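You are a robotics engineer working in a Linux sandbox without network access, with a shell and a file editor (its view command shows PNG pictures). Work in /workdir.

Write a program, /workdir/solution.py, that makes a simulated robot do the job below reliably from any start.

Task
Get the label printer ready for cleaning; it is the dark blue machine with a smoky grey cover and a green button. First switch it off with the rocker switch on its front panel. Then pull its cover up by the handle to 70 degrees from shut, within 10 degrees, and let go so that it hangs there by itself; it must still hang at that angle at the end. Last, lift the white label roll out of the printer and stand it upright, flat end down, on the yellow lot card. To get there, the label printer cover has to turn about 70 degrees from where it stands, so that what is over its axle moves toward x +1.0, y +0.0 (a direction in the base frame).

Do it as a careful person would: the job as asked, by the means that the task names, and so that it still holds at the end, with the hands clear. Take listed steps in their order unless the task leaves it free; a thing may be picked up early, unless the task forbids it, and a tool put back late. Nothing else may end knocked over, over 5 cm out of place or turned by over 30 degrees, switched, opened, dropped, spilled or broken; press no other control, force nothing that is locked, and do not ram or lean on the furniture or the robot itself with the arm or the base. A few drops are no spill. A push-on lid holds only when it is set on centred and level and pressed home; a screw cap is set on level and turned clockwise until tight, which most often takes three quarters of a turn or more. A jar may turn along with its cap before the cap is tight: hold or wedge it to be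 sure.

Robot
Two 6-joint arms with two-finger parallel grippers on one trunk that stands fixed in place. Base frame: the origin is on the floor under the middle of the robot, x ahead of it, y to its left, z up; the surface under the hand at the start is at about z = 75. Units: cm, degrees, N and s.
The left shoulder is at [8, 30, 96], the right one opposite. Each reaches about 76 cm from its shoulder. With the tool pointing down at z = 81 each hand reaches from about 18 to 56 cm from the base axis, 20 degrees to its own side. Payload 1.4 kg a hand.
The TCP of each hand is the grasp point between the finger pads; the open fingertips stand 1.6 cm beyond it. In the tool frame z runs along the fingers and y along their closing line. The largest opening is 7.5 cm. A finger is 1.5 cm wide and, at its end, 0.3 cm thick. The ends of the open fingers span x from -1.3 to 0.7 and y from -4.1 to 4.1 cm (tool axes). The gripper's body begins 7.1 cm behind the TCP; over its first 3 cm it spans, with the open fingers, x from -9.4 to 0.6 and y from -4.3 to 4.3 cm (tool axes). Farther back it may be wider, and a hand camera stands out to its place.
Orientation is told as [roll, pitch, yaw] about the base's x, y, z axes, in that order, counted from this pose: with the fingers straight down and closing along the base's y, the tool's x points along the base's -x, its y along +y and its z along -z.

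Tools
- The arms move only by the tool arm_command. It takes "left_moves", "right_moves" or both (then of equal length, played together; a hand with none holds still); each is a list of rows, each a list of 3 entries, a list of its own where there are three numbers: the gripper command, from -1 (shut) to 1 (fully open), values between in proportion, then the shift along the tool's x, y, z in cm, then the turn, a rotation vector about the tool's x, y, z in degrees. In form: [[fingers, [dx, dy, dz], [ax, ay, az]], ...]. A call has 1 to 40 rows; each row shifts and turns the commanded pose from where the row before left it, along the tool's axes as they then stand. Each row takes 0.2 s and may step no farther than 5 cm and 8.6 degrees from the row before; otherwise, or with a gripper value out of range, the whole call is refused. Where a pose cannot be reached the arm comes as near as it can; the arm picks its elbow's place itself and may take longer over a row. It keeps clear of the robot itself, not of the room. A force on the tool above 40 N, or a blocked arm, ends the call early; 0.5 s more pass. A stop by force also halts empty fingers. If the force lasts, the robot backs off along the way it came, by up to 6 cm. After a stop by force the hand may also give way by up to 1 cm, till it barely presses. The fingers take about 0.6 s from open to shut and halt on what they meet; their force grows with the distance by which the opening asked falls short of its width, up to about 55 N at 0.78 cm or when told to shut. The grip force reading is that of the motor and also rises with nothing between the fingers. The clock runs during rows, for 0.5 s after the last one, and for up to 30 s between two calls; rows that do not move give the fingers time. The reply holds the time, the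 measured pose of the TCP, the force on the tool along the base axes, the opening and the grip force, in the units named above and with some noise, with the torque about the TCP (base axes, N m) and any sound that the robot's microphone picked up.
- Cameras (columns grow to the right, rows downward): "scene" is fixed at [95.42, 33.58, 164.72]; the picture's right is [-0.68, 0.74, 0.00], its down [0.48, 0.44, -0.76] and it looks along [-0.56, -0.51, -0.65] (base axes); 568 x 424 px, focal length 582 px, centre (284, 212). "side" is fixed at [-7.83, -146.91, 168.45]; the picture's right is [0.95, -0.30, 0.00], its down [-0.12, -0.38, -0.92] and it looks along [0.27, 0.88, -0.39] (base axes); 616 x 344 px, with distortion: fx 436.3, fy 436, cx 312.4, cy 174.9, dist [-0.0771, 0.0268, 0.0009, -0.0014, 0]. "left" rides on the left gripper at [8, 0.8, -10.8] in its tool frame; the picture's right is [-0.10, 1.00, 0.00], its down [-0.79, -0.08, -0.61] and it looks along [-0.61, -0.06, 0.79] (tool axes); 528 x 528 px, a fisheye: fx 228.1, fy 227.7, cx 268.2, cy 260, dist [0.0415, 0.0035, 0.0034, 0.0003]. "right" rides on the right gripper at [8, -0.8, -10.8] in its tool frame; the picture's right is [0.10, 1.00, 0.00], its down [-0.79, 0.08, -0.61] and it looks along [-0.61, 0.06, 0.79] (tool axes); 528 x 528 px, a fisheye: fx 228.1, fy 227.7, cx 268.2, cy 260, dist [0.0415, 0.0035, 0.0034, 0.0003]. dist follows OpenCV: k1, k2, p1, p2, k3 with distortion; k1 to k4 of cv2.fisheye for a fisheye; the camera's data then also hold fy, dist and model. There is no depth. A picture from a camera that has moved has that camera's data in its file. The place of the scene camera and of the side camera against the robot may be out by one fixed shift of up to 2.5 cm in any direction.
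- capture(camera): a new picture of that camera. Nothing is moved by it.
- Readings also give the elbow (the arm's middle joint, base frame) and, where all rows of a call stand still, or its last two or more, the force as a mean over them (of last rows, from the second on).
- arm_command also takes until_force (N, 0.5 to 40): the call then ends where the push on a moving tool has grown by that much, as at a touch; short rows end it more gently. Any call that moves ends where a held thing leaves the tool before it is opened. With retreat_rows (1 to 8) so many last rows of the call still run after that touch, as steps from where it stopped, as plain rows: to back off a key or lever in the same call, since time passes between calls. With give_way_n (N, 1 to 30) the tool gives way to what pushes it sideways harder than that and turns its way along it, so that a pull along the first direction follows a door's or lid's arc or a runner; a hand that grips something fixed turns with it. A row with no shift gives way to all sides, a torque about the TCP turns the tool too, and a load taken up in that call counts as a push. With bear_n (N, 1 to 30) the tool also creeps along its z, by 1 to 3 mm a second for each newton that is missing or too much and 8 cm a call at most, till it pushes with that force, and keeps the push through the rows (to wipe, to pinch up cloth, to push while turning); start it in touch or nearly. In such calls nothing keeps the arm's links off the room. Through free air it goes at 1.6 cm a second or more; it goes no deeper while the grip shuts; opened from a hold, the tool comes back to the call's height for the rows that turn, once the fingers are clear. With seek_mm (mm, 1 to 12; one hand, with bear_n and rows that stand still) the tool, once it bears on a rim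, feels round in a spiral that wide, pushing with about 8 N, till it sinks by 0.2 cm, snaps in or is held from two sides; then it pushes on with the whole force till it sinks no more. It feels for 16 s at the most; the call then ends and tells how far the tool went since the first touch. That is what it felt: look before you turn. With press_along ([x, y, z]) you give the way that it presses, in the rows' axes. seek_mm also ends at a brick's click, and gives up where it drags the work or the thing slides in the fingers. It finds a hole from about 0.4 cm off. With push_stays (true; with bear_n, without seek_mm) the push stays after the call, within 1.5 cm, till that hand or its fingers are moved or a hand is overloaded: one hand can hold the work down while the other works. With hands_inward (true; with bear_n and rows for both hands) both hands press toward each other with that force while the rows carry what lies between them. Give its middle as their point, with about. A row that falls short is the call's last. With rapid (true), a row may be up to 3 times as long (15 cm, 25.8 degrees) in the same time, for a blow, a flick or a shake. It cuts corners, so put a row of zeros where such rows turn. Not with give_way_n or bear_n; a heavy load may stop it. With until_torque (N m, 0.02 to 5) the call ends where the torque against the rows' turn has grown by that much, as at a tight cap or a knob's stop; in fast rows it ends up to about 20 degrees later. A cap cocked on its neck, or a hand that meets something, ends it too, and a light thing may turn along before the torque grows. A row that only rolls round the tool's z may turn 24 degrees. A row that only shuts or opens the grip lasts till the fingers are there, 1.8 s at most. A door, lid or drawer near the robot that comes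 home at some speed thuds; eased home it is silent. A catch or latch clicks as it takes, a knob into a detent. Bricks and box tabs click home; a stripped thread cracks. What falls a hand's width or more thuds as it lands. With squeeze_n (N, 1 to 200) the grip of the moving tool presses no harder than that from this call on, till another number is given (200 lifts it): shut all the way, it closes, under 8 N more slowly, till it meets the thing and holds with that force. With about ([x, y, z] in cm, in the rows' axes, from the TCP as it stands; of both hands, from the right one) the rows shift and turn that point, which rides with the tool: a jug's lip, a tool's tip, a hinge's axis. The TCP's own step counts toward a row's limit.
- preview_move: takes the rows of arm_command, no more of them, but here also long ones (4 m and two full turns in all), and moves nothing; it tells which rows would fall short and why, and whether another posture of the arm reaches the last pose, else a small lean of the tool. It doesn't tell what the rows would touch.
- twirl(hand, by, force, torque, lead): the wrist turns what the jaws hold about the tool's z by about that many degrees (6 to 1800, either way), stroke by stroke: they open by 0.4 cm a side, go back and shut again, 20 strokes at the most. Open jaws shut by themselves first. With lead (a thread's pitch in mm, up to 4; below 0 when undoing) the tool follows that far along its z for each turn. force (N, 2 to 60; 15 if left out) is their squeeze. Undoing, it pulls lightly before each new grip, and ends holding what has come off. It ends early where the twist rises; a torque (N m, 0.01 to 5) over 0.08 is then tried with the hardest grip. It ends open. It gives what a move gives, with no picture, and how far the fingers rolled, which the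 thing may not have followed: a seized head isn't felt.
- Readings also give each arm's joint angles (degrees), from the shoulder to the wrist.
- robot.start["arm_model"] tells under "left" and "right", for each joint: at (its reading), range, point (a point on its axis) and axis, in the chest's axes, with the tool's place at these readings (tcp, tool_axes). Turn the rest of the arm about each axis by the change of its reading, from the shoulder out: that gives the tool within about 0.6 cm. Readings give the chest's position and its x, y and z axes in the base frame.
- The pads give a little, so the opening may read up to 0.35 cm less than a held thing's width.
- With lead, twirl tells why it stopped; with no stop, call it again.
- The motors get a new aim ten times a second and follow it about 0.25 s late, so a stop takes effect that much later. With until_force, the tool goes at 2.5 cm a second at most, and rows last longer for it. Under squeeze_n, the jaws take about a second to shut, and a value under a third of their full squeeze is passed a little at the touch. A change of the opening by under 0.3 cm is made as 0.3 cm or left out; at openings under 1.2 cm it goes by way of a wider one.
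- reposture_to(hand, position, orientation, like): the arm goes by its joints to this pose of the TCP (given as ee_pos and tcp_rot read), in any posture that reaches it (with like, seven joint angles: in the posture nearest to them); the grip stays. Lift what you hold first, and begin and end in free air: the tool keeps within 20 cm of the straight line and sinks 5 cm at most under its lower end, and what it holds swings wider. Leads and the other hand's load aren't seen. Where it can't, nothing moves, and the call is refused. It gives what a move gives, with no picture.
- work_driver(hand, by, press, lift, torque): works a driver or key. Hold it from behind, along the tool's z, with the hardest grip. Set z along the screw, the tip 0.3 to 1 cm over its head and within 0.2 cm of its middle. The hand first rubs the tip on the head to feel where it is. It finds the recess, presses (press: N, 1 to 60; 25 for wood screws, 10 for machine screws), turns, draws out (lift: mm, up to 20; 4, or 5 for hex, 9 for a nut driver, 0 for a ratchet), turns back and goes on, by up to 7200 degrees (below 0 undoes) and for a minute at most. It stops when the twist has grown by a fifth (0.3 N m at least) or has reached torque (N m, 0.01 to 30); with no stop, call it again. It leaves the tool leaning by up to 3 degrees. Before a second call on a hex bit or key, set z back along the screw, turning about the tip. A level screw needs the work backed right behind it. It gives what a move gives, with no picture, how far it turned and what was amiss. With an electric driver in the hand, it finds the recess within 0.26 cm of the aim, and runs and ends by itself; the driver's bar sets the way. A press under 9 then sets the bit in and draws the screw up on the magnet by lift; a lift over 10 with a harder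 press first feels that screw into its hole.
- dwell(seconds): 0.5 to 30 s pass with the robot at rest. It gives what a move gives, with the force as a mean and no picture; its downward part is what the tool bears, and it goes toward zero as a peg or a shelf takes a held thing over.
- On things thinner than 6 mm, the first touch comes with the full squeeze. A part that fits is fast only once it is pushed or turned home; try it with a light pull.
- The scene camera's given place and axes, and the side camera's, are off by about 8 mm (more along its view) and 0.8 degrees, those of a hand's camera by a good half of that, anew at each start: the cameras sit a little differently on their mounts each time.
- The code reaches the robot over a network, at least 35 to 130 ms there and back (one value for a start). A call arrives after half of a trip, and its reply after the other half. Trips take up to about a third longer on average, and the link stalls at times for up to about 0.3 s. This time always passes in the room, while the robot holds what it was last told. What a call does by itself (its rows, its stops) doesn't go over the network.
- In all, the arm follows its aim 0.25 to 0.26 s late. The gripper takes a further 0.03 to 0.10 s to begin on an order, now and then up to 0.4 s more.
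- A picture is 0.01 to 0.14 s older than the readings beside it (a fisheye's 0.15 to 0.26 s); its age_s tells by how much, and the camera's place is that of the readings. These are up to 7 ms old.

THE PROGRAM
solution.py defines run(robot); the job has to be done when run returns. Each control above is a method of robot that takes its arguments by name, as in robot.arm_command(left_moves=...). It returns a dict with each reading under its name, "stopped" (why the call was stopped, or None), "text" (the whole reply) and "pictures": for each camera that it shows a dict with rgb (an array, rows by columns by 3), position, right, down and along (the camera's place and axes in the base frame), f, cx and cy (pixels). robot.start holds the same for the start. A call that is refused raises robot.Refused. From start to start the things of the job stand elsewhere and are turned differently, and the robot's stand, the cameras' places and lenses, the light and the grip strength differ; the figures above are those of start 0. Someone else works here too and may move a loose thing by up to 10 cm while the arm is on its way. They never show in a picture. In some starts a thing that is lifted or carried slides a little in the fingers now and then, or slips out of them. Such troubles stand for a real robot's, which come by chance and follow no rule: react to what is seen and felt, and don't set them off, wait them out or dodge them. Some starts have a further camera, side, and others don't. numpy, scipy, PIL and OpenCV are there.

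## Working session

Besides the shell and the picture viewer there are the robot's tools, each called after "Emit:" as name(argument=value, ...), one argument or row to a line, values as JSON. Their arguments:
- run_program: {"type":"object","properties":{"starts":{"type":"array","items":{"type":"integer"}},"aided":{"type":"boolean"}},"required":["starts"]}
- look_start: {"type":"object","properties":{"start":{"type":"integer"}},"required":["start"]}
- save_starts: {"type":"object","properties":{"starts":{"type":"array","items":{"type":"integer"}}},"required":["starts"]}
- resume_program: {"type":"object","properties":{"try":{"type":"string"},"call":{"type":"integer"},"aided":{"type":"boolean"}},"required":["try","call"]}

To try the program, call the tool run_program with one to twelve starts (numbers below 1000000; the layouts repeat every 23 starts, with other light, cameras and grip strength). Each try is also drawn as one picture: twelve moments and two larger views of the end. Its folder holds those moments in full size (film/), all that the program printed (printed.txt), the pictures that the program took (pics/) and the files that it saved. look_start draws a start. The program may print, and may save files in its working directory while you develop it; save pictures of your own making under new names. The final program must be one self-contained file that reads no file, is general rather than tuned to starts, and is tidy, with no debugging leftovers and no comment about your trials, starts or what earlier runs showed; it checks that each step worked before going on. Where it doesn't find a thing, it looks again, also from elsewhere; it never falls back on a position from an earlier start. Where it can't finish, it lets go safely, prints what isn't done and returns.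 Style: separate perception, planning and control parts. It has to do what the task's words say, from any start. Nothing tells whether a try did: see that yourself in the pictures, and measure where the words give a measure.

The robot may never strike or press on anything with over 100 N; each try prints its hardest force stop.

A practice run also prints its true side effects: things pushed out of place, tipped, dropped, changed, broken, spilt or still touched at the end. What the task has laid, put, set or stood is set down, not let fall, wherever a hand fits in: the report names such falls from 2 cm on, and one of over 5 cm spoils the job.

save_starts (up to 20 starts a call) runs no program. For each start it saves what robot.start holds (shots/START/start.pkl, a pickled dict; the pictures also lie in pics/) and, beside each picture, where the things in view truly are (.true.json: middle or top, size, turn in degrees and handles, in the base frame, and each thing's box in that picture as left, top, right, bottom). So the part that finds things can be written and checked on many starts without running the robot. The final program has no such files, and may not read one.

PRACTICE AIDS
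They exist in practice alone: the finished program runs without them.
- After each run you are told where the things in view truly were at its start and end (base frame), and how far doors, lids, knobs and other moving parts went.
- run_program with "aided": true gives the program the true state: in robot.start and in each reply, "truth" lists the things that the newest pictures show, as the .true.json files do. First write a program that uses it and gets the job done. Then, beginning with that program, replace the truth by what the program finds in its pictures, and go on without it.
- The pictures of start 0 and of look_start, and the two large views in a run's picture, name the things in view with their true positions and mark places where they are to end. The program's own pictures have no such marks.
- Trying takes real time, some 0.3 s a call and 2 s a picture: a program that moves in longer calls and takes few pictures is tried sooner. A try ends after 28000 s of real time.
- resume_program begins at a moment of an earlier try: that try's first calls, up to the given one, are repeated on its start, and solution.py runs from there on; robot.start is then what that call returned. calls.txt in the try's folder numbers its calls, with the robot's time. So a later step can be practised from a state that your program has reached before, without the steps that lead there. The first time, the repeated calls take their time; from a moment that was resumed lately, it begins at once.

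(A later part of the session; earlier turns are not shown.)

```bash
cd /workdir && for s in 2 8 9 11 1; do echo "### $s"; grep -n "" runs/031_start$s/log.txt | awk -F: '/DROPPED/{if(!n)n=$1} {L[NR]=$0} END{for(i=n-2;i<=n+24&&i<=NR;i++)print L[i]}' | cut -d: -f2- | sed 's/switch [-0-9.]* *cover [0-9.]* //; s/lag \[[^]]*\]//; s/F \[[^]]*\]//' | grep -v "locate \[" | cut -c1-120 | head -${N:-20}; done
```

```text
### 2
== set_down
== hover 9
t 126.4 at [-18.84   0.9    7.04] dip 54 h 40   w 0.0 DROPPED the held thing left the tool 
t 128.0 at [-18.84   0.91   7.05] dip 54 h 40   w 0.0  
t 129.4 at [-21.06   0.79   9.6 ] dip 54 h 41   w 4.19  
== search_roll
t 132.2 at [ 3.63  0.49 22.22] dip 52 h 1   w 7.47  
  shot 11 card [-21.8   0.9  -6.4] 0
     find_roll -> None
t 133.9 at [-1.85 -0.03 23.98] dip 55 h 1   w 7.47  
  shot 12 card [-21.8   0.9  -6.4] 0
     find_roll -> None
t 136.4 at [ 5.47  3.13 22.44] dip 52 h 10   w 7.47  
  shot 13 card [-21.8   0.9  -6.4] 0
     find_roll -> None
t 139.4 at [-11.9    0.12  17.9 ] dip 88 h 19   w 7.47  
  shot 14 roll [-20.5   -2.9   -0.85] 0 card [-21.8   0.9  -6.4] 0
     find_roll -> [-20.71  -2.69  -0.74]
     find_card -> P[-22.02   1.02  -6.25]/[ 0.  0. 10.]
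== fetch_from_table [-20.71  -2.69  -0.74]
### 8
== set_down
== hover 9
t 156.1 at [-18.89   1.19   7.13] dip 54 h 40   w 0.07 DROPPED the held thing left the tool 
t 157.7 at [-18.88   1.19   7.13] dip 54 h 40   w 0.07  
t 159.1 at [-21.02   0.97   9.75] dip 55 h 41   w 4.24  
== search_roll
t 161.9 at [ 3.82 -0.   22.37] dip 53 h 1   w 7.5  
  shot 13 card [-22.4   1.2  -6.4] 0
     find_roll -> None
t 163.5 at [-1.76  0.05 24.18] dip 56 h 1   w 7.5  
  shot 14 card [-22.4   1.2  -6.4] 0
     find_roll -> None
t 166.0 at [ 5.62  2.92 22.58] dip 52 h 10   w 7.5  
  shot 15 card [-22.4   1.2  -6.4] 0
     find_roll -> None
t 168.9 at [-11.95   0.07  18.  ] dip 88 h 24   w 7.5  
  shot 16 roll [-20.3   -1.2   -0.85] 0 card [-22.4   1.2  -6.4] 0
     find_roll -> [-20.46  -1.    -0.82]
     find_card -> P[-22.65   1.37  -6.32]/[0. 0. 4.]
== fetch_from_table [-20.46  -1.    -0.82]
### 9
t 166.3 at [15.6  -1.99  8.25] dip 51 h 11   w 4.21  
t 168.4 at [15.62 -2.1   8.23] dip 51 h 10   w 2.08  
t 172.0 at [15.2  -2.15  9.72] dip 51 h 11   w 1.87 DROPPED the held thing left the tool 
t 173.5 at [15.21 -2.15  9.72] dip 51 h 11   w 1.87  
== let_go
== release_roll 16.07
t 174.5 at [15.21 -2.09  9.65] dip 51 h 11   w 1.87  
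t 175.4 at [15.29 -1.91  9.25] dip 50 h 11   w 1.87  
t 176.4 at [15.33 -1.76  9.2 ] dip 50 h 11   w 1.87  
t 177.3 at [15.53 -1.58  9.21] dip 49 h 12   w 1.87  
t 178.5 at [15.16 -1.96  9.21] dip 50 h 11   w 1.87  
t 180.3 at [15.34 -2.04  9.53] dip 50 h 11   w 4.16  
t 182.4 at [14.88 -2.35 12.15] dip 50 h 11   w 4.16  
t 183.4 at [14.65 -2.2  16.84] dip 47 h 11   w 4.16  ['right hand out of reach, approached as far as the arm can: row 2 
### 11
== set_down
== hover 9
t 120.2 at [-5.51 -1.21 14.99] dip 54 h 28   w 0.0 DROPPED the held thing left the tool 
t 121.8 at [-5.51 -1.21 14.99] dip 54 h 28   w 0.0  
t 123.2 at [-7.56 -1.28 17.55] dip 55 h 29   w 4.25  
== search_roll
t 124.9 at [ 3.81  0.12 22.33] dip 52 h 1   w 7.51  
  shot 11 card [-25.5   1.5  -6.4] 0
     find_roll -> None
t 126.7 at [-1.74  0.07 24.  ] dip 56 h 1   w 7.51  
  shot 12 card [-25.5   1.5  -6.4] 0
     find_roll -> None
t 129.2 at [ 5.62  3.07 22.63] dip 51 h 10   w 7.51  
  shot 13 card [-25.5   1.5  -6.4] 0
     find_roll -> None
t 132.1 at [-11.78   0.13  17.79] dip 88 h 14   w 7.51  
  shot 14 roll [-23.5   -2.4   -0.85] 180 card [-25.5   1.5  -6.4] 0
     find_roll -> [-23.73  -2.2   -0.66]
     find_card -> None
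t 134.3 at [-13.28   9.74  16.21] dip 84 h 36   w 7.51  
### 1
t 140.6 at [17.27 -3.03  7.96] dip 51 h 3   w 2.16  
t 144.2 at [14.52 -3.   17.76] dip 48 h 2   w 2.16  
t 148.2 at [ 2.99 -2.56 18.71] dip 51 h 13   w 0.0 DROPPED the held thing left the tool 
t 149.8 at [ 2.99 -2.56 18.72] dip 51 h 13   w 0.0  
t 151.2 at [ 1.11 -2.63 21.39] dip 52 h 13   w 4.23  
== search_roll
t 152.3 at [ 3.79 -0.08 22.75] dip 52 h 1   w 7.5  
  shot 13 roll [10.   -1.5  15.55] 0 card [-19.8   3.   -6.4] 0
     find_roll -> None
t 154.1 at [-1.86 -0.02 24.3 ] dip 55 h 1   w 7.5  
  shot 14 roll [10.   -1.5  15.55] 0 card [-19.8   3.   -6.4] 0
     find_roll -> None
t 156.5 at [ 5.68  2.95 23.  ] dip 51 h 10   w 7.5  
  shot 15 roll [10.   -1.5  15.55] 0 card [-19.8   3.   -6.4] 0
     locate None
     find_roll -> None
t 159.6 at [-11.86  -0.06  17.94] dip 88 h 13   w 7.5  
  shot 16 roll [10.   -1.5  15.55] 0 card [-19.8   3.   -6.4] 0
     find_roll -> None
t 161.7 at [-13.36   9.66  16.57] dip 83 h 35   w 7.5  
```

```bash
cd /workdir; ls; cat mk.sh; wc -l fin/*.py dbg.py drop.py; cat fin/1_geom.py
```

```text
D2.pkl
__pycache__
ba.py
ba2.py
c1.py
c2.py
c3.py
c4.py
c5.py
c6.py
c7.py
c8.py
c9.py
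cam.py
dbg.py
dev.py
drop.py
dv.py
e1.py
e2.py
e3.py
e4.py
e5.py
e6.py
e7.py
e8.py
e9.py
f1.py
fin
fit1.pkl
fit2.pkl
fit3.pkl
gr.py
k1.py
k2.py
keep
key.sh
lg.sh
lib0.py
lib1.py
mk.sh
mont.py
p1.py
p2.py
pics
probe.py
r1.py
r10.py
r2.py
r3.py
r4.py
r5.py
r6.py
r7.py
r8.py
r9.py
runs
shots
solution.py
src
start0
summ.py
t1.py
t2.py
t3.py
v
x_ctl.py
x_dbg.py
cd /workdir; cat fin/1_geom.py fin/2_perc.py fin/3_plan.py fin/4_ctl.py "$@" > solution.py; python3 -m py_compile solution.py
  193 fin/1_geom.py
  466 fin/2_perc.py
  146 fin/3_plan.py
  456 fin/4_ctl.py
   39 dbg.py
   25 drop.py
 1325 total
"""Gets the label printer ready for cleaning: switch off, cover up, label roll onto the lot card.

The right arm does the work and sees with its hand camera. The motors' readings are off by some
degrees, so the hand's true pose is measured against the printer's edges before each fine move.
Units are cm, degrees and N.
"""

import cv2
import numpy as np
from scipy.optimize import least_squares
from scipy.spatial.transform import Rotation

# ==================================================================================================
# Geometry
# ==================================================================================================

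X, Y, Z = np.eye(3)
NONE = np.zeros(3)
TOOL_DOWN = np.diag([-1.0, 1.0, -1.0])


def unit(vector):
    vector = np.asarray(vector, float)
    return vector / np.linalg.norm(vector, axis=-1, keepdims=True)


def turn(vector):
    """Rotation matrix of a rotation vector in degrees."""
    return cv2.Rodrigues(np.radians(np.asarray(vector, float)))[0]


def turn_vector(matrix):
    return Rotation.from_matrix(matrix).as_rotvec(degrees=True)


def attitude(dip, heading=0.0, twist=0.0):
    """Tool axes with the fingers `dip` degrees below level, aimed `heading` degrees left of x."""
    return turn(Z * heading) @ turn(Y * (dip - 90.0)) @ TOOL_DOWN @ turn(Z * twist)


def bearing(vector):
    return np.degrees(np.arctan2(vector[1], vector[0]))


class Pose:
    """A place p and axes R (as columns)."""

    def __init__(self, p, R=np.eye(3)):
        self.p = np.array(p, float)
        self.R = np.array(R, float)

    @classmethod
    def from_axes(cls, p, axes):
        return cls(p, Rotation.from_matrix(np.array(axes, float).T).as_matrix())

    def __matmul__(self, other):
        return Pose(self.p + self.R @ other.p, self.R @ other.R)

    def inverse(self):
        return Pose(-self.R.T @ self.p, self.R.T)

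    def outward(self, points):
        return np.asarray(points, float) @ self.R.T + self.p

    def inward(self, points):
        return (np.asarray(points, float) - self.p) @ self.R

    def shifted(self, shift):
        return Pose(self.p + shift, self.R)

    def backed(self, distance):
        """Drawn back along its own z."""
        return self.shifted(-distance * self.R[:, 2])

    def nudged(self, change):
        """Shifted by change[:3] and turned on the spot by the rotation vector change[3:]."""
        return Pose(self.p + change[:3], turn(change[3:]) @ self.R)

    def toward(self, other, part):
        return self.nudged(part * np.concatenate([other.p - self.p, turn_vector(other.R @ self.R.T)]))


class Kinematics:
    """One arm's joints as the robot describes them, in the base frame."""

    STIFFNESS = np.array([80.0, 80.0, 80.0, 10.0, 10.0, 10.0])  # N m per radian

    def __init__(self, start, side):
        model = start["arm_model"][side]
        chest = Pose.from_axes(start["chest position"], start["chest axes"])
        self.used = [i for i, axis in enumerate(model["axis"]) if np.linalg.norm(axis) > 0.5]
        self.home = np.array(model["at"], float)[self.used]
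        self.limits = np.array(model["range"], float)[self.used]
        self.points = chest.outward(np.array(model["point"])[self.used])
        self.axes = unit(np.array(model["axis"])[self.used]) @ chest.R.T
        self.tool = chest @ Pose.from_axes(model["tcp"], model["tool_axes"])

    def forward(self, joints):
        """The tool's pose and its Jacobian (cm and radians per radian)."""
        link, points, axes = Pose(NONE), [], []
        for point, axis, change in zip(self.points, self.axes, joints - self.home):
            points.append(link.outward(point))
            axes.append(link.R @ axis)
            swing = turn(axis * change)
            link = link @ Pose(point - swing @ point, swing)
        tool = link @ self.tool
        return tool, np.vstack([np.cross(axes, tool.p - np.array(points)).T, np.array(axes).T])

    def solve(self, pose, joints):
        """Joint angles for a pose, searched from `joints`, and by how much (about cm) they miss it."""
        weights = np.array([1, 1, 1, 20, 20, 20])
        for _ in range(40):
            tool, jacobian = self.forward(joints)
            miss = weights * np.concatenate([pose.p - tool.p, np.radians(turn_vector(pose.R @ tool.R.T))])
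            if np.linalg.norm(miss) < 0.005:
                break
            jacobian = jacobian * weights[:, None]
            step = np.degrees(np.linalg.solve(jacobian.T @ jacobian + 0.5 * np.eye(6), jacobian.T @ miss))
            joints = np.clip(joints + step / max(1.0, np.abs(step).max() / 20), *self.limits.T)
        return joints, np.linalg.norm(miss)

    def bent(self, pose, joints, change):
        """Where `pose`, reached at `joints`, gets to when the joints turn on by `change`."""
        return pose @ self.forward(joints)[0].inverse() @ self.forward(joints + change)[0]

    def bend_for(self, joints, force):
        """How far the soft joints must be told to go beyond `joints` for the tool to push with `force`."""
        return np.degrees(self.forward(joints)[1][:3].T @ force / 100 / self.STIFFNESS)


# ==================================================================================================
# Shapes of the things
# ==================================================================================================

# The printer's frame lies in the middle of its sloping front panel: x into the machine, y left, z up.
SLOPE, FACING = np.array([0.643, 0.0, 0.766]), np.array([-0.766, 0.0, 0.643])

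# Parts of the panel, as a range leftward and a range up the slope.
PLATE = (-10.5, 10.5), (-4.35, 4.23)
SWITCH_LABEL = (7.05, 10.73), (-3.45, 3.26)
SWITCH = (7.9, 9.7), (-1.2, 1.2)
BUTTON_LABEL = (-9.95, -5.63), (-1.69, -0.38)
BUTTON = (-8.8, -6.8), (0.2, 2.2)
DISPLAY = (-3.86, 5.59), (-0.93, 1.81)
DISPLAY_OUT, BUTTON_OUT = 0.42, 1.0

# The body: its lower front edge, the foot of the print head, and the bay that holds the roll.
FOOT, HEAD = np.array([-2.94, 0.0, -6.05]), np.array([6.84, 0.0, 3.48])
RIM_FRONT, RIM_HEIGHT = 9.15, 10.0
BAY_FRONT, BAY_BACK, BAY_SIDE, BAY_FLOOR = 10.31, 27.8, 9.87, 3.4
TABLE = -6.35
TABLE_IN_BASE = 75.0

# The cover: the middle of its U-shaped handle's bar is given from the hinge, with the cover shut.
HINGE, HANDLE = np.array([29.4, 0.0, 10.3]), np.array([-21.8, 0.0, 3.2])
BAR_RADIUS, HANDLE_SPAN, HANDLE_BEND, HANDLE_RISE = 0.44, 3.5, 1.0, 45.0
COVER_GOAL = 70.0

# The roll's frame lies in the middle of its top face.
ROLL_RADIUS, CORE_RADIUS, ROLL_HEIGHT = 3.63, 2.06, 5.5
CARD_SIZE = np.array([7.6, 12.7])

BLUE, GREY, BLACK = np.array([(58, 85, 115), (65, 67, 70), (12, 16, 12)], float)
WHITE, STEEL, GREEN = np.array([(205, 205, 205), (140, 140, 140), (55, 160, 90)], float)
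WOOD, BROWN = np.array([(180, 160, 105), (90, 70, 45)], float)

# The gripper, in the tool frame. A finger's y counts outward from its pad; pairs of corners form its edges.
FULL_OPENING = 7.5
FINGERTIP = np.array([0.62, 0.16, 1.6])
FINGER = np.array([(0.7, 0.0, 1.6), (0.6, 0.0, -6.5), (0.7, 0.3, 1.6), (0.0, 2.6, -5.7),
                   (-0.8, 0.0, 1.6), (-7.0, 0.0, -6.5), (-0.8, 0.3, 1.6), (-7.0, 2.6, -6.5)])
FINGER_WIDTH = 1.5


def on_panel(left, up, out=0.0):
    return np.multiply.outer(left, Y) + np.multiply.outer(up, SLOPE) + np.multiply.outer(out, FACING)


def cover_frame(angle):
    return Pose(HINGE, turn(Y * angle))


def on_both_fingers(points, opening):
    return np.array([(points + Y * opening / 2) * (1, side, 1) for side in (1, -1)])


def box_corners(xs, ys, zs):
    return np.array([(x, y, z) for x in xs for y in ys for z in zs], float)


def roll_hull(margin=0.0):
    rim = np.array([turn(Z * angle)[:, 0] for angle in range(0, 360, 15)]) * (ROLL_RADIUS + margin)
    return np.vstack([rim + margin * Z, rim - (ROLL_HEIGHT + margin) * Z])
```

```bash
cd /workdir; cat fin/2_perc.py
```

```text
# ==================================================================================================
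# Perception
# ==================================================================================================

class Picture:
    """A hand camera's fisheye picture, with the camera's pose as the motors report it."""

    def __init__(self, data):
        self.rgb = np.asarray(data["rgb"], np.float32)
        self.reported = Pose.from_axes(data["position"], [data["right"], data["down"], data["along"]])
        self.focal = np.array([data["f"], data.get("fy", data["f"])], float)
        self.centre = np.array([data["cx"], data["cy"]], float)
        self.dist = np.array(data["dist"], float)

    def _stretch(self, angle):
        square, k = angle * angle, self.dist
        return 1 + square * (k[0] + square * (k[1] + square * (k[2] + square * k[3])))

    def project(self, camera, points):
        local = camera.inward(points)
        radius = np.hypot(local[..., 0], local[..., 1]) + 1e-9
        angle = np.arctan2(radius, local[..., 2])
        return local[..., :2] * (angle * self._stretch(angle) / radius)[..., None] * self.focal + self.centre

    def ray(self, camera, pixel):
        flat = (np.asarray(pixel, float) - self.centre) / self.focal
        angle = radius = np.linalg.norm(flat) + 1e-9
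        for _ in range(6):
            angle = radius / self._stretch(angle)
        return camera.R @ np.append(flat * np.sin(angle) / radius, np.cos(angle))


def sample(layer, pixels):
    """Values of a picture's layer at a 2-D array of pixel places."""
    pixels = np.asarray(pixels, np.float32)
    return cv2.remap(layer, pixels[..., 0], pixels[..., 1], cv2.INTER_LINEAR)


def colour_layers(rgb):
    """Brightness, greenness and blueness on a log scale, so that light and colour cast only add constants."""
    red, green, blue = np.moveaxis(np.log(np.asarray(rgb, np.float32) + 12), -1, 0)
    return np.stack([(red + green + blue) / 3, 2 * green - red - blue, 1.5 * (blue - red)], -1)


class View:
    """A picture, the camera's pose for it, and a layer that is 1 where nothing hides the room."""

    def __init__(self, picture, camera, clear):
        self.picture, self.camera, self.clear = picture, camera, clear

    @classmethod
    def past_gripper(cls, picture, mount, opening):
        """The view in the tool's frame, without the gripper and the corners outside the lens's circle."""
        clear = np.zeros(picture.rgb.shape[:2], np.float32)
        cv2.circle(clear, (clear.shape[1] // 2, clear.shape[0] // 2), int(0.482 * min(clear.shape)), 1, -1)
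        body = np.vstack([box_corners((-9.4, -0.4), (-4.6, 4.6), (-6.3, -10)), box_corners((-1,), (-4, 4), (-22,))])
        return cls(picture, mount, clear).without(body, *on_both_fingers(FINGER, opening))

    def without(self, *hulls):
        """The view less what lies behind these convex bodies."""
        clear = self.clear.copy()
        for hull in hulls:
            outline = cv2.convexHull(self.pixels(hull).round().astype(np.int32))
            cv2.fillConvexPoly(clear, outline, 0)
            cv2.polylines(clear, [outline], True, 0, 9)
        return View(self.picture, self.camera, clear)

    def seen_from(self, camera):
        return View(self.picture, camera, self.clear)

    def pixels(self, points):
        return self.picture.project(self.camera, points)

    def colours(self, grid):
        return sample(self.picture.rgb, self.pixels(grid))

    def shows(self, grid):
        return sample(self.clear, self.pixels(grid)) > 0.99


def level_grid(xs, ys, height, step):
    return np.stack(np.meshgrid(np.arange(*xs, step), np.arange(*ys, step), [height], indexing="ij"), -1)[:, :, 0]


def best_match(image, pattern, weight):
    """The highest correlation of a pattern in an image, and its (column, row)."""
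    scores = cv2.matchTemplate(image, pattern.astype(np.float32), cv2.TM_CCOEFF_NORMED, mask=weight.astype(np.float32))
    return cv2.minMaxLoc(np.nan_to_num(scores, nan=0.0, posinf=0.0, neginf=0.0))[1::2]


# ---- Fitting a model's edges to a picture

class Edges:
    """Points on colour edges, each with the way the edge runs, the way across it and the colour step across."""

    def __init__(self):
        self.rows = []

    def point(self, place, along, across, before, after):
        self.rows.append((place, along, across, after - before))

    def line(self, start, end, across, before, after, spacing=0.5):
        start, end = np.asarray(start, float), np.asarray(end, float)
        count = max(2, round(np.linalg.norm(end - start) / spacing))
        for part in (np.arange(count) + 0.5) / count:
            self.point(start + part * (end - start), unit(end - start), across, before, after)

    def patch(self, patch, inside, outside, sides="lrtb", out=0.0):
        """The left, right, top and bottom sides of a part of the panel."""
        ((right, left), (low, high)), trim = patch, 0.25
        for side, start, end, across in (("l", (left, low + trim), (left, high - trim), Y),
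                                         ("r", (right, low + trim), (right, high - trim), -Y),
                                         ("t", (right + trim, high), (left - trim, high), SLOPE),
                                         ("b", (right + trim, low), (left - trim, low), -SLOPE)):
            if side in sides:
                self.line(on_panel(*start, out), on_panel(*end, out), across, inside, outside)

    def trace(self, view, reach):
        """Look `reach` pixels across each edge for its step: (points, pixels, normals, visible, found)."""
        points, along, across, steps = (np.array(column) for column in zip(*self.rows))
        pixels = view.pixels(points)
        tangents = unit(view.pixels(points + 0.05 * along) - pixels)
        normals = tangents[:, ::-1] * (1, -1)
        normals *= np.sign(np.sum((view.pixels(points + 0.05 * across) - pixels) * normals, -1))[:, None]
        offsets = np.arange(-reach - 1, reach + 1.01, 0.5)
        lines = pixels[:, None] + offsets[:, None] * normals[:, None]
        colours = sum(sample(view.picture.rgb, lines + side * tangents[:, None]) for side in (-1, 0, 1)) / 3
        change = colours[:, 4:] - colours[:, :-4]
        strength = np.einsum("nkc,nc->nk", change, unit(steps))
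        alike = (strength > 0.6 * np.linalg.norm(change, axis=-1))[:, 1:-1]
        peaks = (strength[:, 1:-1] >= strength[:, 2:]) & (strength[:, 1:-1] > strength[:, :-2]) & alike
        merit = peaks * np.minimum(strength[:, 1:-1] / np.linalg.norm(steps, axis=-1)[:, None], 0.7)
        rows, index = np.arange(len(points)), np.argmax(merit * np.exp(-0.7 * (offsets[3:-3] / reach) ** 2), axis=1)
        before, peak, after = (strength[rows, index + k] for k in range(3))
        offset = offsets[3:-3][index] + 0.25 * (after - before) / np.maximum(2 * peak - before - after, 1e-6)
        visible = view.shows(points[None])[0]
        found = visible & (merit[rows, index] > 0.1)
        return points, pixels + np.where(found, offset, 0.0)[:, None] * normals, normals, visible, found


def fit_camera(view, prior, points, pixels, normals, blur, sway=5.0, pivot=None):
    """The view with its camera moved so that the points fall on the lines through the pixels.

    The camera is kept near the prior: within about `sway` degrees, turned about the pivot or else on the spot."""
    pivot = prior.p if pivot is None else pivot

    def misfit(change):
        camera = view.camera.nudged(change)
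        gaps = np.sum((view.picture.project(camera, points) - pixels) * normals, -1)
        shift, swing = camera.inward(pivot) - prior.inward(pivot), turn_vector(camera.R @ prior.R.T)
        return np.concatenate([gaps / blur, shift / 1.5, swing / sway])

    return view.seen_from(view.camera.nudged(least_squares(misfit, np.zeros(6), loss="cauchy", max_nfev=20).x))


def fit_edges(view, prior, edges, reaches, least_share, least_count, **options):
    """The camera's exact pose against a model, or None if too few of the model's edge points are there."""
    for reach in reaches:
        points, pixels, normals, visible, found = edges.trace(view, reach)
        view = fit_camera(view, prior, points[found], pixels[found], normals[found], reach / 5, **options)
    good = np.sum(found & (np.abs(np.sum((view.pixels(points) - pixels) * normals, -1)) < 1.0))
    return view.camera if good >= max(least_count, least_share * visible.sum()) else None


def fit_level_thing(view, guess, edges_for, least_share, least_count):
    """The pose of a thing that stands level near a guess, or None."""
    prior = guess.inverse() @ view.camera
    camera = fit_edges(view.seen_from(prior), prior, edges_for(prior.p), (8, 5, 3, 2.5), least_share, least_count,
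                       sway=0.3, pivot=NONE)
    return None if camera is None else view.camera @ camera.inverse()


# ---- The gripper

def find_fingertip(picture, pixel):
    """Pixel place of a dark fingertip against a light ground, near `pixel`, or None."""
    (left, top), zoom = pixel.astype(int) - 26, 4
    window = cv2.GaussianBlur(picture.rgb[..., :2].mean(-1), (0, 0), 0.6)[top:top + 66, left:left + 52]
    window = cv2.resize(window, None, fx=zoom, fy=zoom, interpolation=cv2.INTER_CUBIC)
    dark, light = np.percentile(window, (6, 75))
    mask = cv2.morphologyEx((window < (dark + light) / 2).astype(np.uint8), cv2.MORPH_OPEN, np.ones((9, 9), np.uint8))
    labels = cv2.connectedComponents(mask)[1]
    if light < 1.5 * dark or not labels[-1].any():
        return None
    rows, columns = np.nonzero(labels == np.bincount(labels[-1][labels[-1] > 0]).argmax())
    near_end, farther = (np.sum(rows == rows.min() + zoom * depth) / zoom for depth in (2, 12))
    if rows.min() == 0 or near_end > 9 or not 6 < farther < 20:
        return None
    end = np.array([columns[rows < rows.min() + 2 * zoom].mean(), rows.min()])
    return (end + 0.5) / zoom - 0.5 + (left, top)


def measure_mount(picture, mount, opening):
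    """The camera's true pose on the hand, from where it sees the fingertips, or None."""
    points = on_both_fingers(FINGERTIP, opening)
    tips = [find_fingertip(picture, pixel) for pixel in picture.project(mount, points)]
    if any(tip is None for tip in tips):
        return None

    def misfit(change):
        gaps = (picture.project(mount.nudged(change), points) - tips).ravel()
        return np.concatenate([gaps / 0.3, change[:3] / 0.35, change[3:] / 0.4])

    return mount.nudged(least_squares(misfit, np.zeros(6)).x)


# ---- The printer

def printer_edges(eye, shut):
    """The printer's edges that show from the place `eye`, with the cover shut or raised."""
    edges = Edges()
    edges.patch(SWITCH_LABEL, WHITE, GREY)
    edges.patch(BUTTON_LABEL, WHITE, GREY, "lrb")
    edges.patch(DISPLAY, BLACK, GREY, out=DISPLAY_OUT)
    edges.patch(PLATE, GREY, BLUE, "t")
    if eye[0] < FOOT[0] - 1:
        edges.patch(PLATE, GREY, BLUE, "b")
        edges.line(FOOT - 10 * Y, FOOT + 10 * Y, -X - Z, BLUE, WOOD, 1.0)
    if eye[0] < 1:
        for side in (Y, -Y):
            edges.line(HEAD + 4.5 * side, HEAD + 10 * side, X + Z, BLUE, 0.5 * GREY)
    if shut:
        bar = HINGE + HANDLE
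        for side in np.outer((1, -1), unit(np.cross(bar - eye, Y))):
            edges.line(bar + BAR_RADIUS * side - 2.5 * Y, bar + BAR_RADIUS * side + 2.5 * Y, side, 0.5 * GREY, STEEL)
    elif eye[2] - RIM_HEIGHT > 0.17 * (BAY_BACK - eye[0]):
        for x, across, before, after in ((RIM_FRONT, X, 0.7 * GREY, BLUE), (BAY_FRONT, X, BLUE, 0.5 * BLUE),
                                         (BAY_BACK, -X, BLUE, 0.7 * BLUE)):
            edges.line((x, -9.5, RIM_HEIGHT), (x, 9.5, RIM_HEIGHT), across, before, after, 0.7)
        for y in (BAY_SIDE, -BAY_SIDE):
            edges.line((11, y, RIM_HEIGHT), (27.2, y, RIM_HEIGHT), -np.sign(y) * Y, BLUE, 0.6 * BLUE, 0.7)
    return edges


def match_panel(view):
    """The view with its camera roughly corrected by the panel's pattern of colours, and how alike that is."""
    step, play = 1 / 3, 15
    wide_left, wide_up = np.meshgrid(step * np.arange(-33 - play, 34 + play), step * np.arange(-16 - play, 19 + play))
    left, up = wide_left[play:-play, play:-play], wide_up[play:-play, play:-play]

    def within(patch, trim=0.0):
        (right_end, left_end), (low, high) = patch
        return (left > right_end + trim) & (left < left_end - trim) & (up > low + trim) & (up < high - trim)

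    pattern = np.tile(BLUE, left.shape + (1,))
    for patch, colour in ((PLATE, GREY), (SWITCH_LABEL, WHITE), (SWITCH, GREY), (BUTTON_LABEL, 0.8 * WHITE),
                          (DISPLAY, 2 * BLACK), (BUTTON, GREEN)):
        pattern[within(patch)] = colour
    pattern = cv2.GaussianBlur(colour_layers(pattern), (0, 0), 0.8)
    layers = colour_layers(cv2.GaussianBlur(view.picture.rgb, (0, 0), 0.8))
    likeness, matched = -1.0, None
    for scale in (0.86, 0.93, 1.0, 1.07, 1.15):
        for tilt in np.radians(np.arange(-9, 10, 3)):
            cos, sin = scale * np.cos(tilt), scale * np.sin(tilt)
            pixels = view.pixels(on_panel(cos * wide_left - sin * wide_up, sin * wide_left + cos * wide_up))
            score, (column, row) = best_match(sample(layers, pixels), pattern, ~within(DISPLAY, 0.3))
            if score > likeness:
                likeness, matched = score, pixels[row:row + left.shape[0]:8, column:column + left.shape[1]:11]
    points, pixels = on_panel(left[::8, ::11], up[::8, ::11]).reshape(-1, 3), matched.reshape(-1, 2)
    normals = np.repeat(np.eye(2), len(points), axis=0)
    return fit_camera(view, view.camera, np.tile(points, (2, 1)), np.tile(pixels, (2, 1)), normals, 8.0), likeness


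def locate_camera(view, shut):
    """The camera's true pose in the printer's frame, found near where the view has it, or None."""
    def fit(start):
        return fit_edges(start, view.camera, printer_edges(start.camera.p, shut), (14, 9, 6, 4, 2.5), 0.82, 110)

    camera = fit(view)
    if camera is None:
        rough, likeness = match_panel(view)
        camera = fit(rough) if likeness > 0.4 else None
    return camera


def find_printer(view):
    """The printer's pose in the base frame, tried behind each green spot of the view, or None."""
    greenness = colour_layers(cv2.GaussianBlur(view.picture.rgb, (0, 0), 1.0))[..., 1] * view.clear
    spots = cv2.GaussianBlur(greenness, (0, 0), 3) - cv2.GaussianBlur(greenness, (0, 0), 10)
    rows, columns = np.nonzero((spots == cv2.dilate(spots, np.ones((25, 25), np.uint8))) & (spots > 0.15))
    order = np.argsort(-spots[rows, columns])[:6]
    button = on_panel(*np.mean(BUTTON, axis=1), BUTTON_OUT)
    for yaw in (0, 25, -25):
        for pixel in zip(columns[order], rows[order]):
            ray = view.picture.ray(view.camera, pixel)
            if ray[2] > -0.2:
                continue
            spot = view.camera.p + ray * (TABLE_IN_BASE - TABLE + button[2] - view.camera.p[2]) / ray[2]
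            guess = Pose(spot - turn(Z * yaw) @ button, turn(Z * yaw))
            camera = locate_camera(view.seen_from(guess.inverse() @ view.camera), shut=True)
            if camera is not None:
                return view.camera @ camera.inverse()
    return None


def display_is_lit(view):
    (right, left), (low, high) = DISPLAY
    grid = on_panel(*np.meshgrid(np.arange(right + 0.4, left - 0.4, 0.1), np.arange(low + 0.4, high - 0.4, 0.1)),
                    DISPLAY_OUT)
    colours = view.colours(grid)
    return np.mean(colours[..., 1] - colours[..., 0] > 20) > 0.2


def measure_cover(view):
    """The raised cover's angle, from the size and place of its dark handle, or None."""
    step, play = 0.1, 15
    inner = np.s_[play:-play, play:-play]
    left, out = np.meshgrid(step * np.arange(-50 - play, 51 + play), step * np.arange(-18 - play, 13 + play))
    past_bend = np.maximum(np.stack([np.abs(left) - HANDLE_SPAN, out]) + HANDLE_BEND, 0)
    off_bar = np.abs(np.linalg.norm(past_bend, axis=0) - HANDLE_BEND)[inner]
    pattern, weight = np.clip((off_bar - 0.3) / 0.3, 0, 1), (off_bar < 0.9) | (out[inner] > -1)
    shut_grid = HANDLE + np.multiply.outer(left, Y) + np.multiply.outer(out, turn(Y * HANDLE_RISE) @ -X)
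    brightness = colour_layers(view.picture.rgb)[..., 0]
    best_score, best_angle = 0.72, None
    for angle in np.arange(10.0, 101.0):
        grid = cover_frame(angle).outward(shut_grid)
        score = best_match(sample(brightness, view.pixels(grid)), pattern, weight)[0]
        if score > best_score:
            best_score, best_angle = score, angle if view.shows(grid[inner]).mean() > 0.8 else None
    return best_angle


# ---- The roll and the card

def roll_edges(eye):
    edges, ground = Edges(), np.array([125.0, 125.0, 95.0])
    for angle in range(0, 360, 9):
        out, along = turn(Z * angle).T[:2]
        edges.point(CORE_RADIUS * out, along, out, BROWN, WHITE)
        faces_eye = (eye - ROLL_RADIUS * out) @ out > 0
        edges.point(ROLL_RADIUS * out, along, out, WHITE, 0.6 * WHITE + 0.4 * ground if faces_eye else ground)
    spread = np.degrees(np.arccos(min(1.0, ROLL_RADIUS / np.hypot(*eye[:2]))))
    if spread > 50:
        for side in (1, -1):
            out = turn(Z * (bearing(eye) + side * spread))[:, 0]
            edges.line(ROLL_RADIUS * out - 0.3 * Z, ROLL_RADIUS * out - 3.5 * Z, out, WHITE, ground, 0.4)
    return edges


def find_roll(view, xs, ys, floor):
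    """Middle of the top face of a roll that stands on `floor` within these bounds, or None."""
    step, wider = 0.2, np.array([-5.0, 5.0])
    grid = level_grid(xs + wider, ys + wider, floor + ROLL_HEIGHT, step)
    whiteness, visible = np.log(view.colours(grid).min(-1) + 12), view.shows(grid).astype(np.float32)
    across, along = np.meshgrid(*2 * [step * np.arange(-23, 24)])
    radius, sector = np.hypot(across, along), np.floor(np.arctan2(along, across) / np.pi * 3) % 6

    def mean(part):
        kernel = (part / part.sum()).astype(np.float32)
        share = cv2.filter2D(visible, -1, kernel, borderType=cv2.BORDER_CONSTANT)
        return np.ma.masked_array(cv2.filter2D(whiteness * visible, -1, kernel) / np.maximum(share, 0.01), share < 0.4)

    ring = np.ma.stack([mean((radius > 2.4) & (radius < 3.2) & (sector == k)) for k in range(6)])
    contrast = (ring.min(0) - mean(radius < 1.6)).filled(0.0) * (ring.count(0) >= 4)
    for _ in range(3):
        best = np.unravel_index(contrast.argmax(), contrast.shape)
        if contrast[best] < 0.25:
            break
        roll = fit_level_thing(view, Pose(grid[best]), roll_edges, 0.55, 36)
        if roll is not None and abs(roll.p[2] - grid[best][2]) < 1.5:
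            return roll.p
        contrast[np.linalg.norm(grid - grid[best], axis=-1) < 3] = 0
    return None


def find_card(view, xs, ys):
    """The pose of the yellow card on the table within these bounds, or None."""
    step, wider = 0.25, np.array([-7.0, 7.0])
    grid = level_grid(xs + wider, ys + wider, TABLE, step)
    colours, visible = np.log(view.colours(grid) + 12), view.shows(grid)
    if visible.mean() < 0.05:
        return None
    yellowness = colours[..., :2].min(-1) - colours[..., 2]
    votes = (np.sign(yellowness - np.percentile(yellowness[visible], 70) - 0.2) * visible).astype(np.float32)
    offsets = level_grid((-7.5, 7.51), (-7.5, 7.51), 0.0, step)
    best_share, guess = 0.12, None
    for yaw in range(-90, 90, 5):
        inside = np.all(np.abs(offsets @ turn(Z * yaw))[..., :2] < CARD_SIZE / 2, axis=-1)
        shares = cv2.filter2D(votes, -1, (inside / inside.sum()).astype(np.float32), borderType=cv2.BORDER_CONSTANT)
        if shares.max() > best_share:
            best_share, guess = shares.max(), Pose(grid[shares > shares.max() - 0.005][0], turn(Z * yaw))
    if guess is None:
        return None
    near = visible & np.all(np.abs(guess.inward(grid))[..., :2] < CARD_SIZE / 2 + 2, axis=-1)
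    return fit_card(guess, view.camera.p, grid[near], yellowness[near])


def fit_card(guess, eye, places, yellowness):
    """The card's pose that best explains the yellowness seen toward these places on the table, or None."""
    def pose_for(change):
        return guess.nudged(np.insert(change, 3, (0, 0)))

    def cover_for(change):
        spots = pose_for(change).inward(eye + (places - eye) * (1 + change[2] / (TABLE - eye[2])))
        return np.clip(0.5 + np.min(CARD_SIZE / 2 - np.abs(spots[:, :2]), axis=-1) / 0.8, 0, 1)

    inside = cover_for(np.zeros(4)) > 0.5
    low, high = np.median(yellowness[~inside]), np.median(yellowness[inside])
    seen = np.clip((yellowness - low) / (high - low), 0, 1)
    change = least_squares(lambda c: np.append(cover_for(c) - seen, c[2]), np.zeros(4), max_nfev=20).x
    agreement = np.mean(np.abs(cover_for(change) - seen) < 0.5)
    return pose_for(change) if agreement > 0.92 and abs(change[2]) < 2.5 else None


# ---- The arm's true pose

class Calibration:
    """Links the motors' readings to the hand's true pose in the printer's frame.

    The unknowns are six joint offsets and the printer's place and turn. Until the printer
    has been seen they are all zero, so that poses are those of the base frame."""

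    def __init__(self, kinematics):
        self.kinematics = kinematics
        self.values = np.zeros(10)
        self.sightings = []

    @staticmethod
    def _printer(values):
        return Pose(values[6:9], turn(Z * values[9]))

    @property
    def printer(self):
        return self._printer(self.values)

    def place_printer(self, pose):
        self.values[6:] = *pose.p, bearing(pose.R[:, 0])

    def true_pose(self, reading, joints, values=None):
        values = self.values if values is None else values
        return self._printer(values).inverse() @ self.kinematics.bent(reading, joints, values[:6])

    def command_for(self, pose, joints, force=NONE):
        """The pose to command, and the joints there, for the hand to stand at `pose` and push with `force`."""
        pose, offsets = self.printer @ pose, self.values[:6]
        joints = self.kinematics.solve(pose, joints + offsets)[0]
        bend = self.kinematics.bend_for(joints, self.printer.R @ force)
        told = np.clip(joints - offsets + bend, *self.kinematics.limits.T)
        return self.kinematics.bent(pose, joints, told - joints), told

    def heading_to(self, place):
        """The bearing of a place from the shoulder, which is where the arm reaches farthest."""
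        return bearing(place - self.printer.inward(self.kinematics.points[0]))

    def reaches(self, pose, spare):
        """Whether the arm reaches `pose` with `spare` cm left over."""
        farther = self.printer @ pose.shifted(spare * turn(Z * self.heading_to(pose.p))[:, 0])
        joints = self.kinematics.solve(farther, self.kinematics.home)[0]
        reading = self.kinematics.bent(farther, joints, -self.values[:6])
        return self.kinematics.solve(reading, joints - self.values[:6])[1] < 0.05

    def learn(self, reading, joints, seen):
        """Take in a true pose that the camera has measured; the newest one counts most."""
        self.sightings = self.sightings[-19:] + [(reading, joints, seen)]
        spreads = [0.4] * (len(self.sightings) - 1) + [0.04]

        def misfit(values):
            rows = [values[:6] / 3.0, [values[9] / 20.0]]
            for (*readings, measured), spread in zip(self.sightings, spreads):
                pose = self.true_pose(*readings, values)
                rows += [(pose.p - measured.p) / spread, turn_vector(pose.R @ measured.R.T) / (3 * spread)]
            return np.concatenate(rows)

        self.values = least_squares(misfit, self.values, max_nfev=15).x
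```

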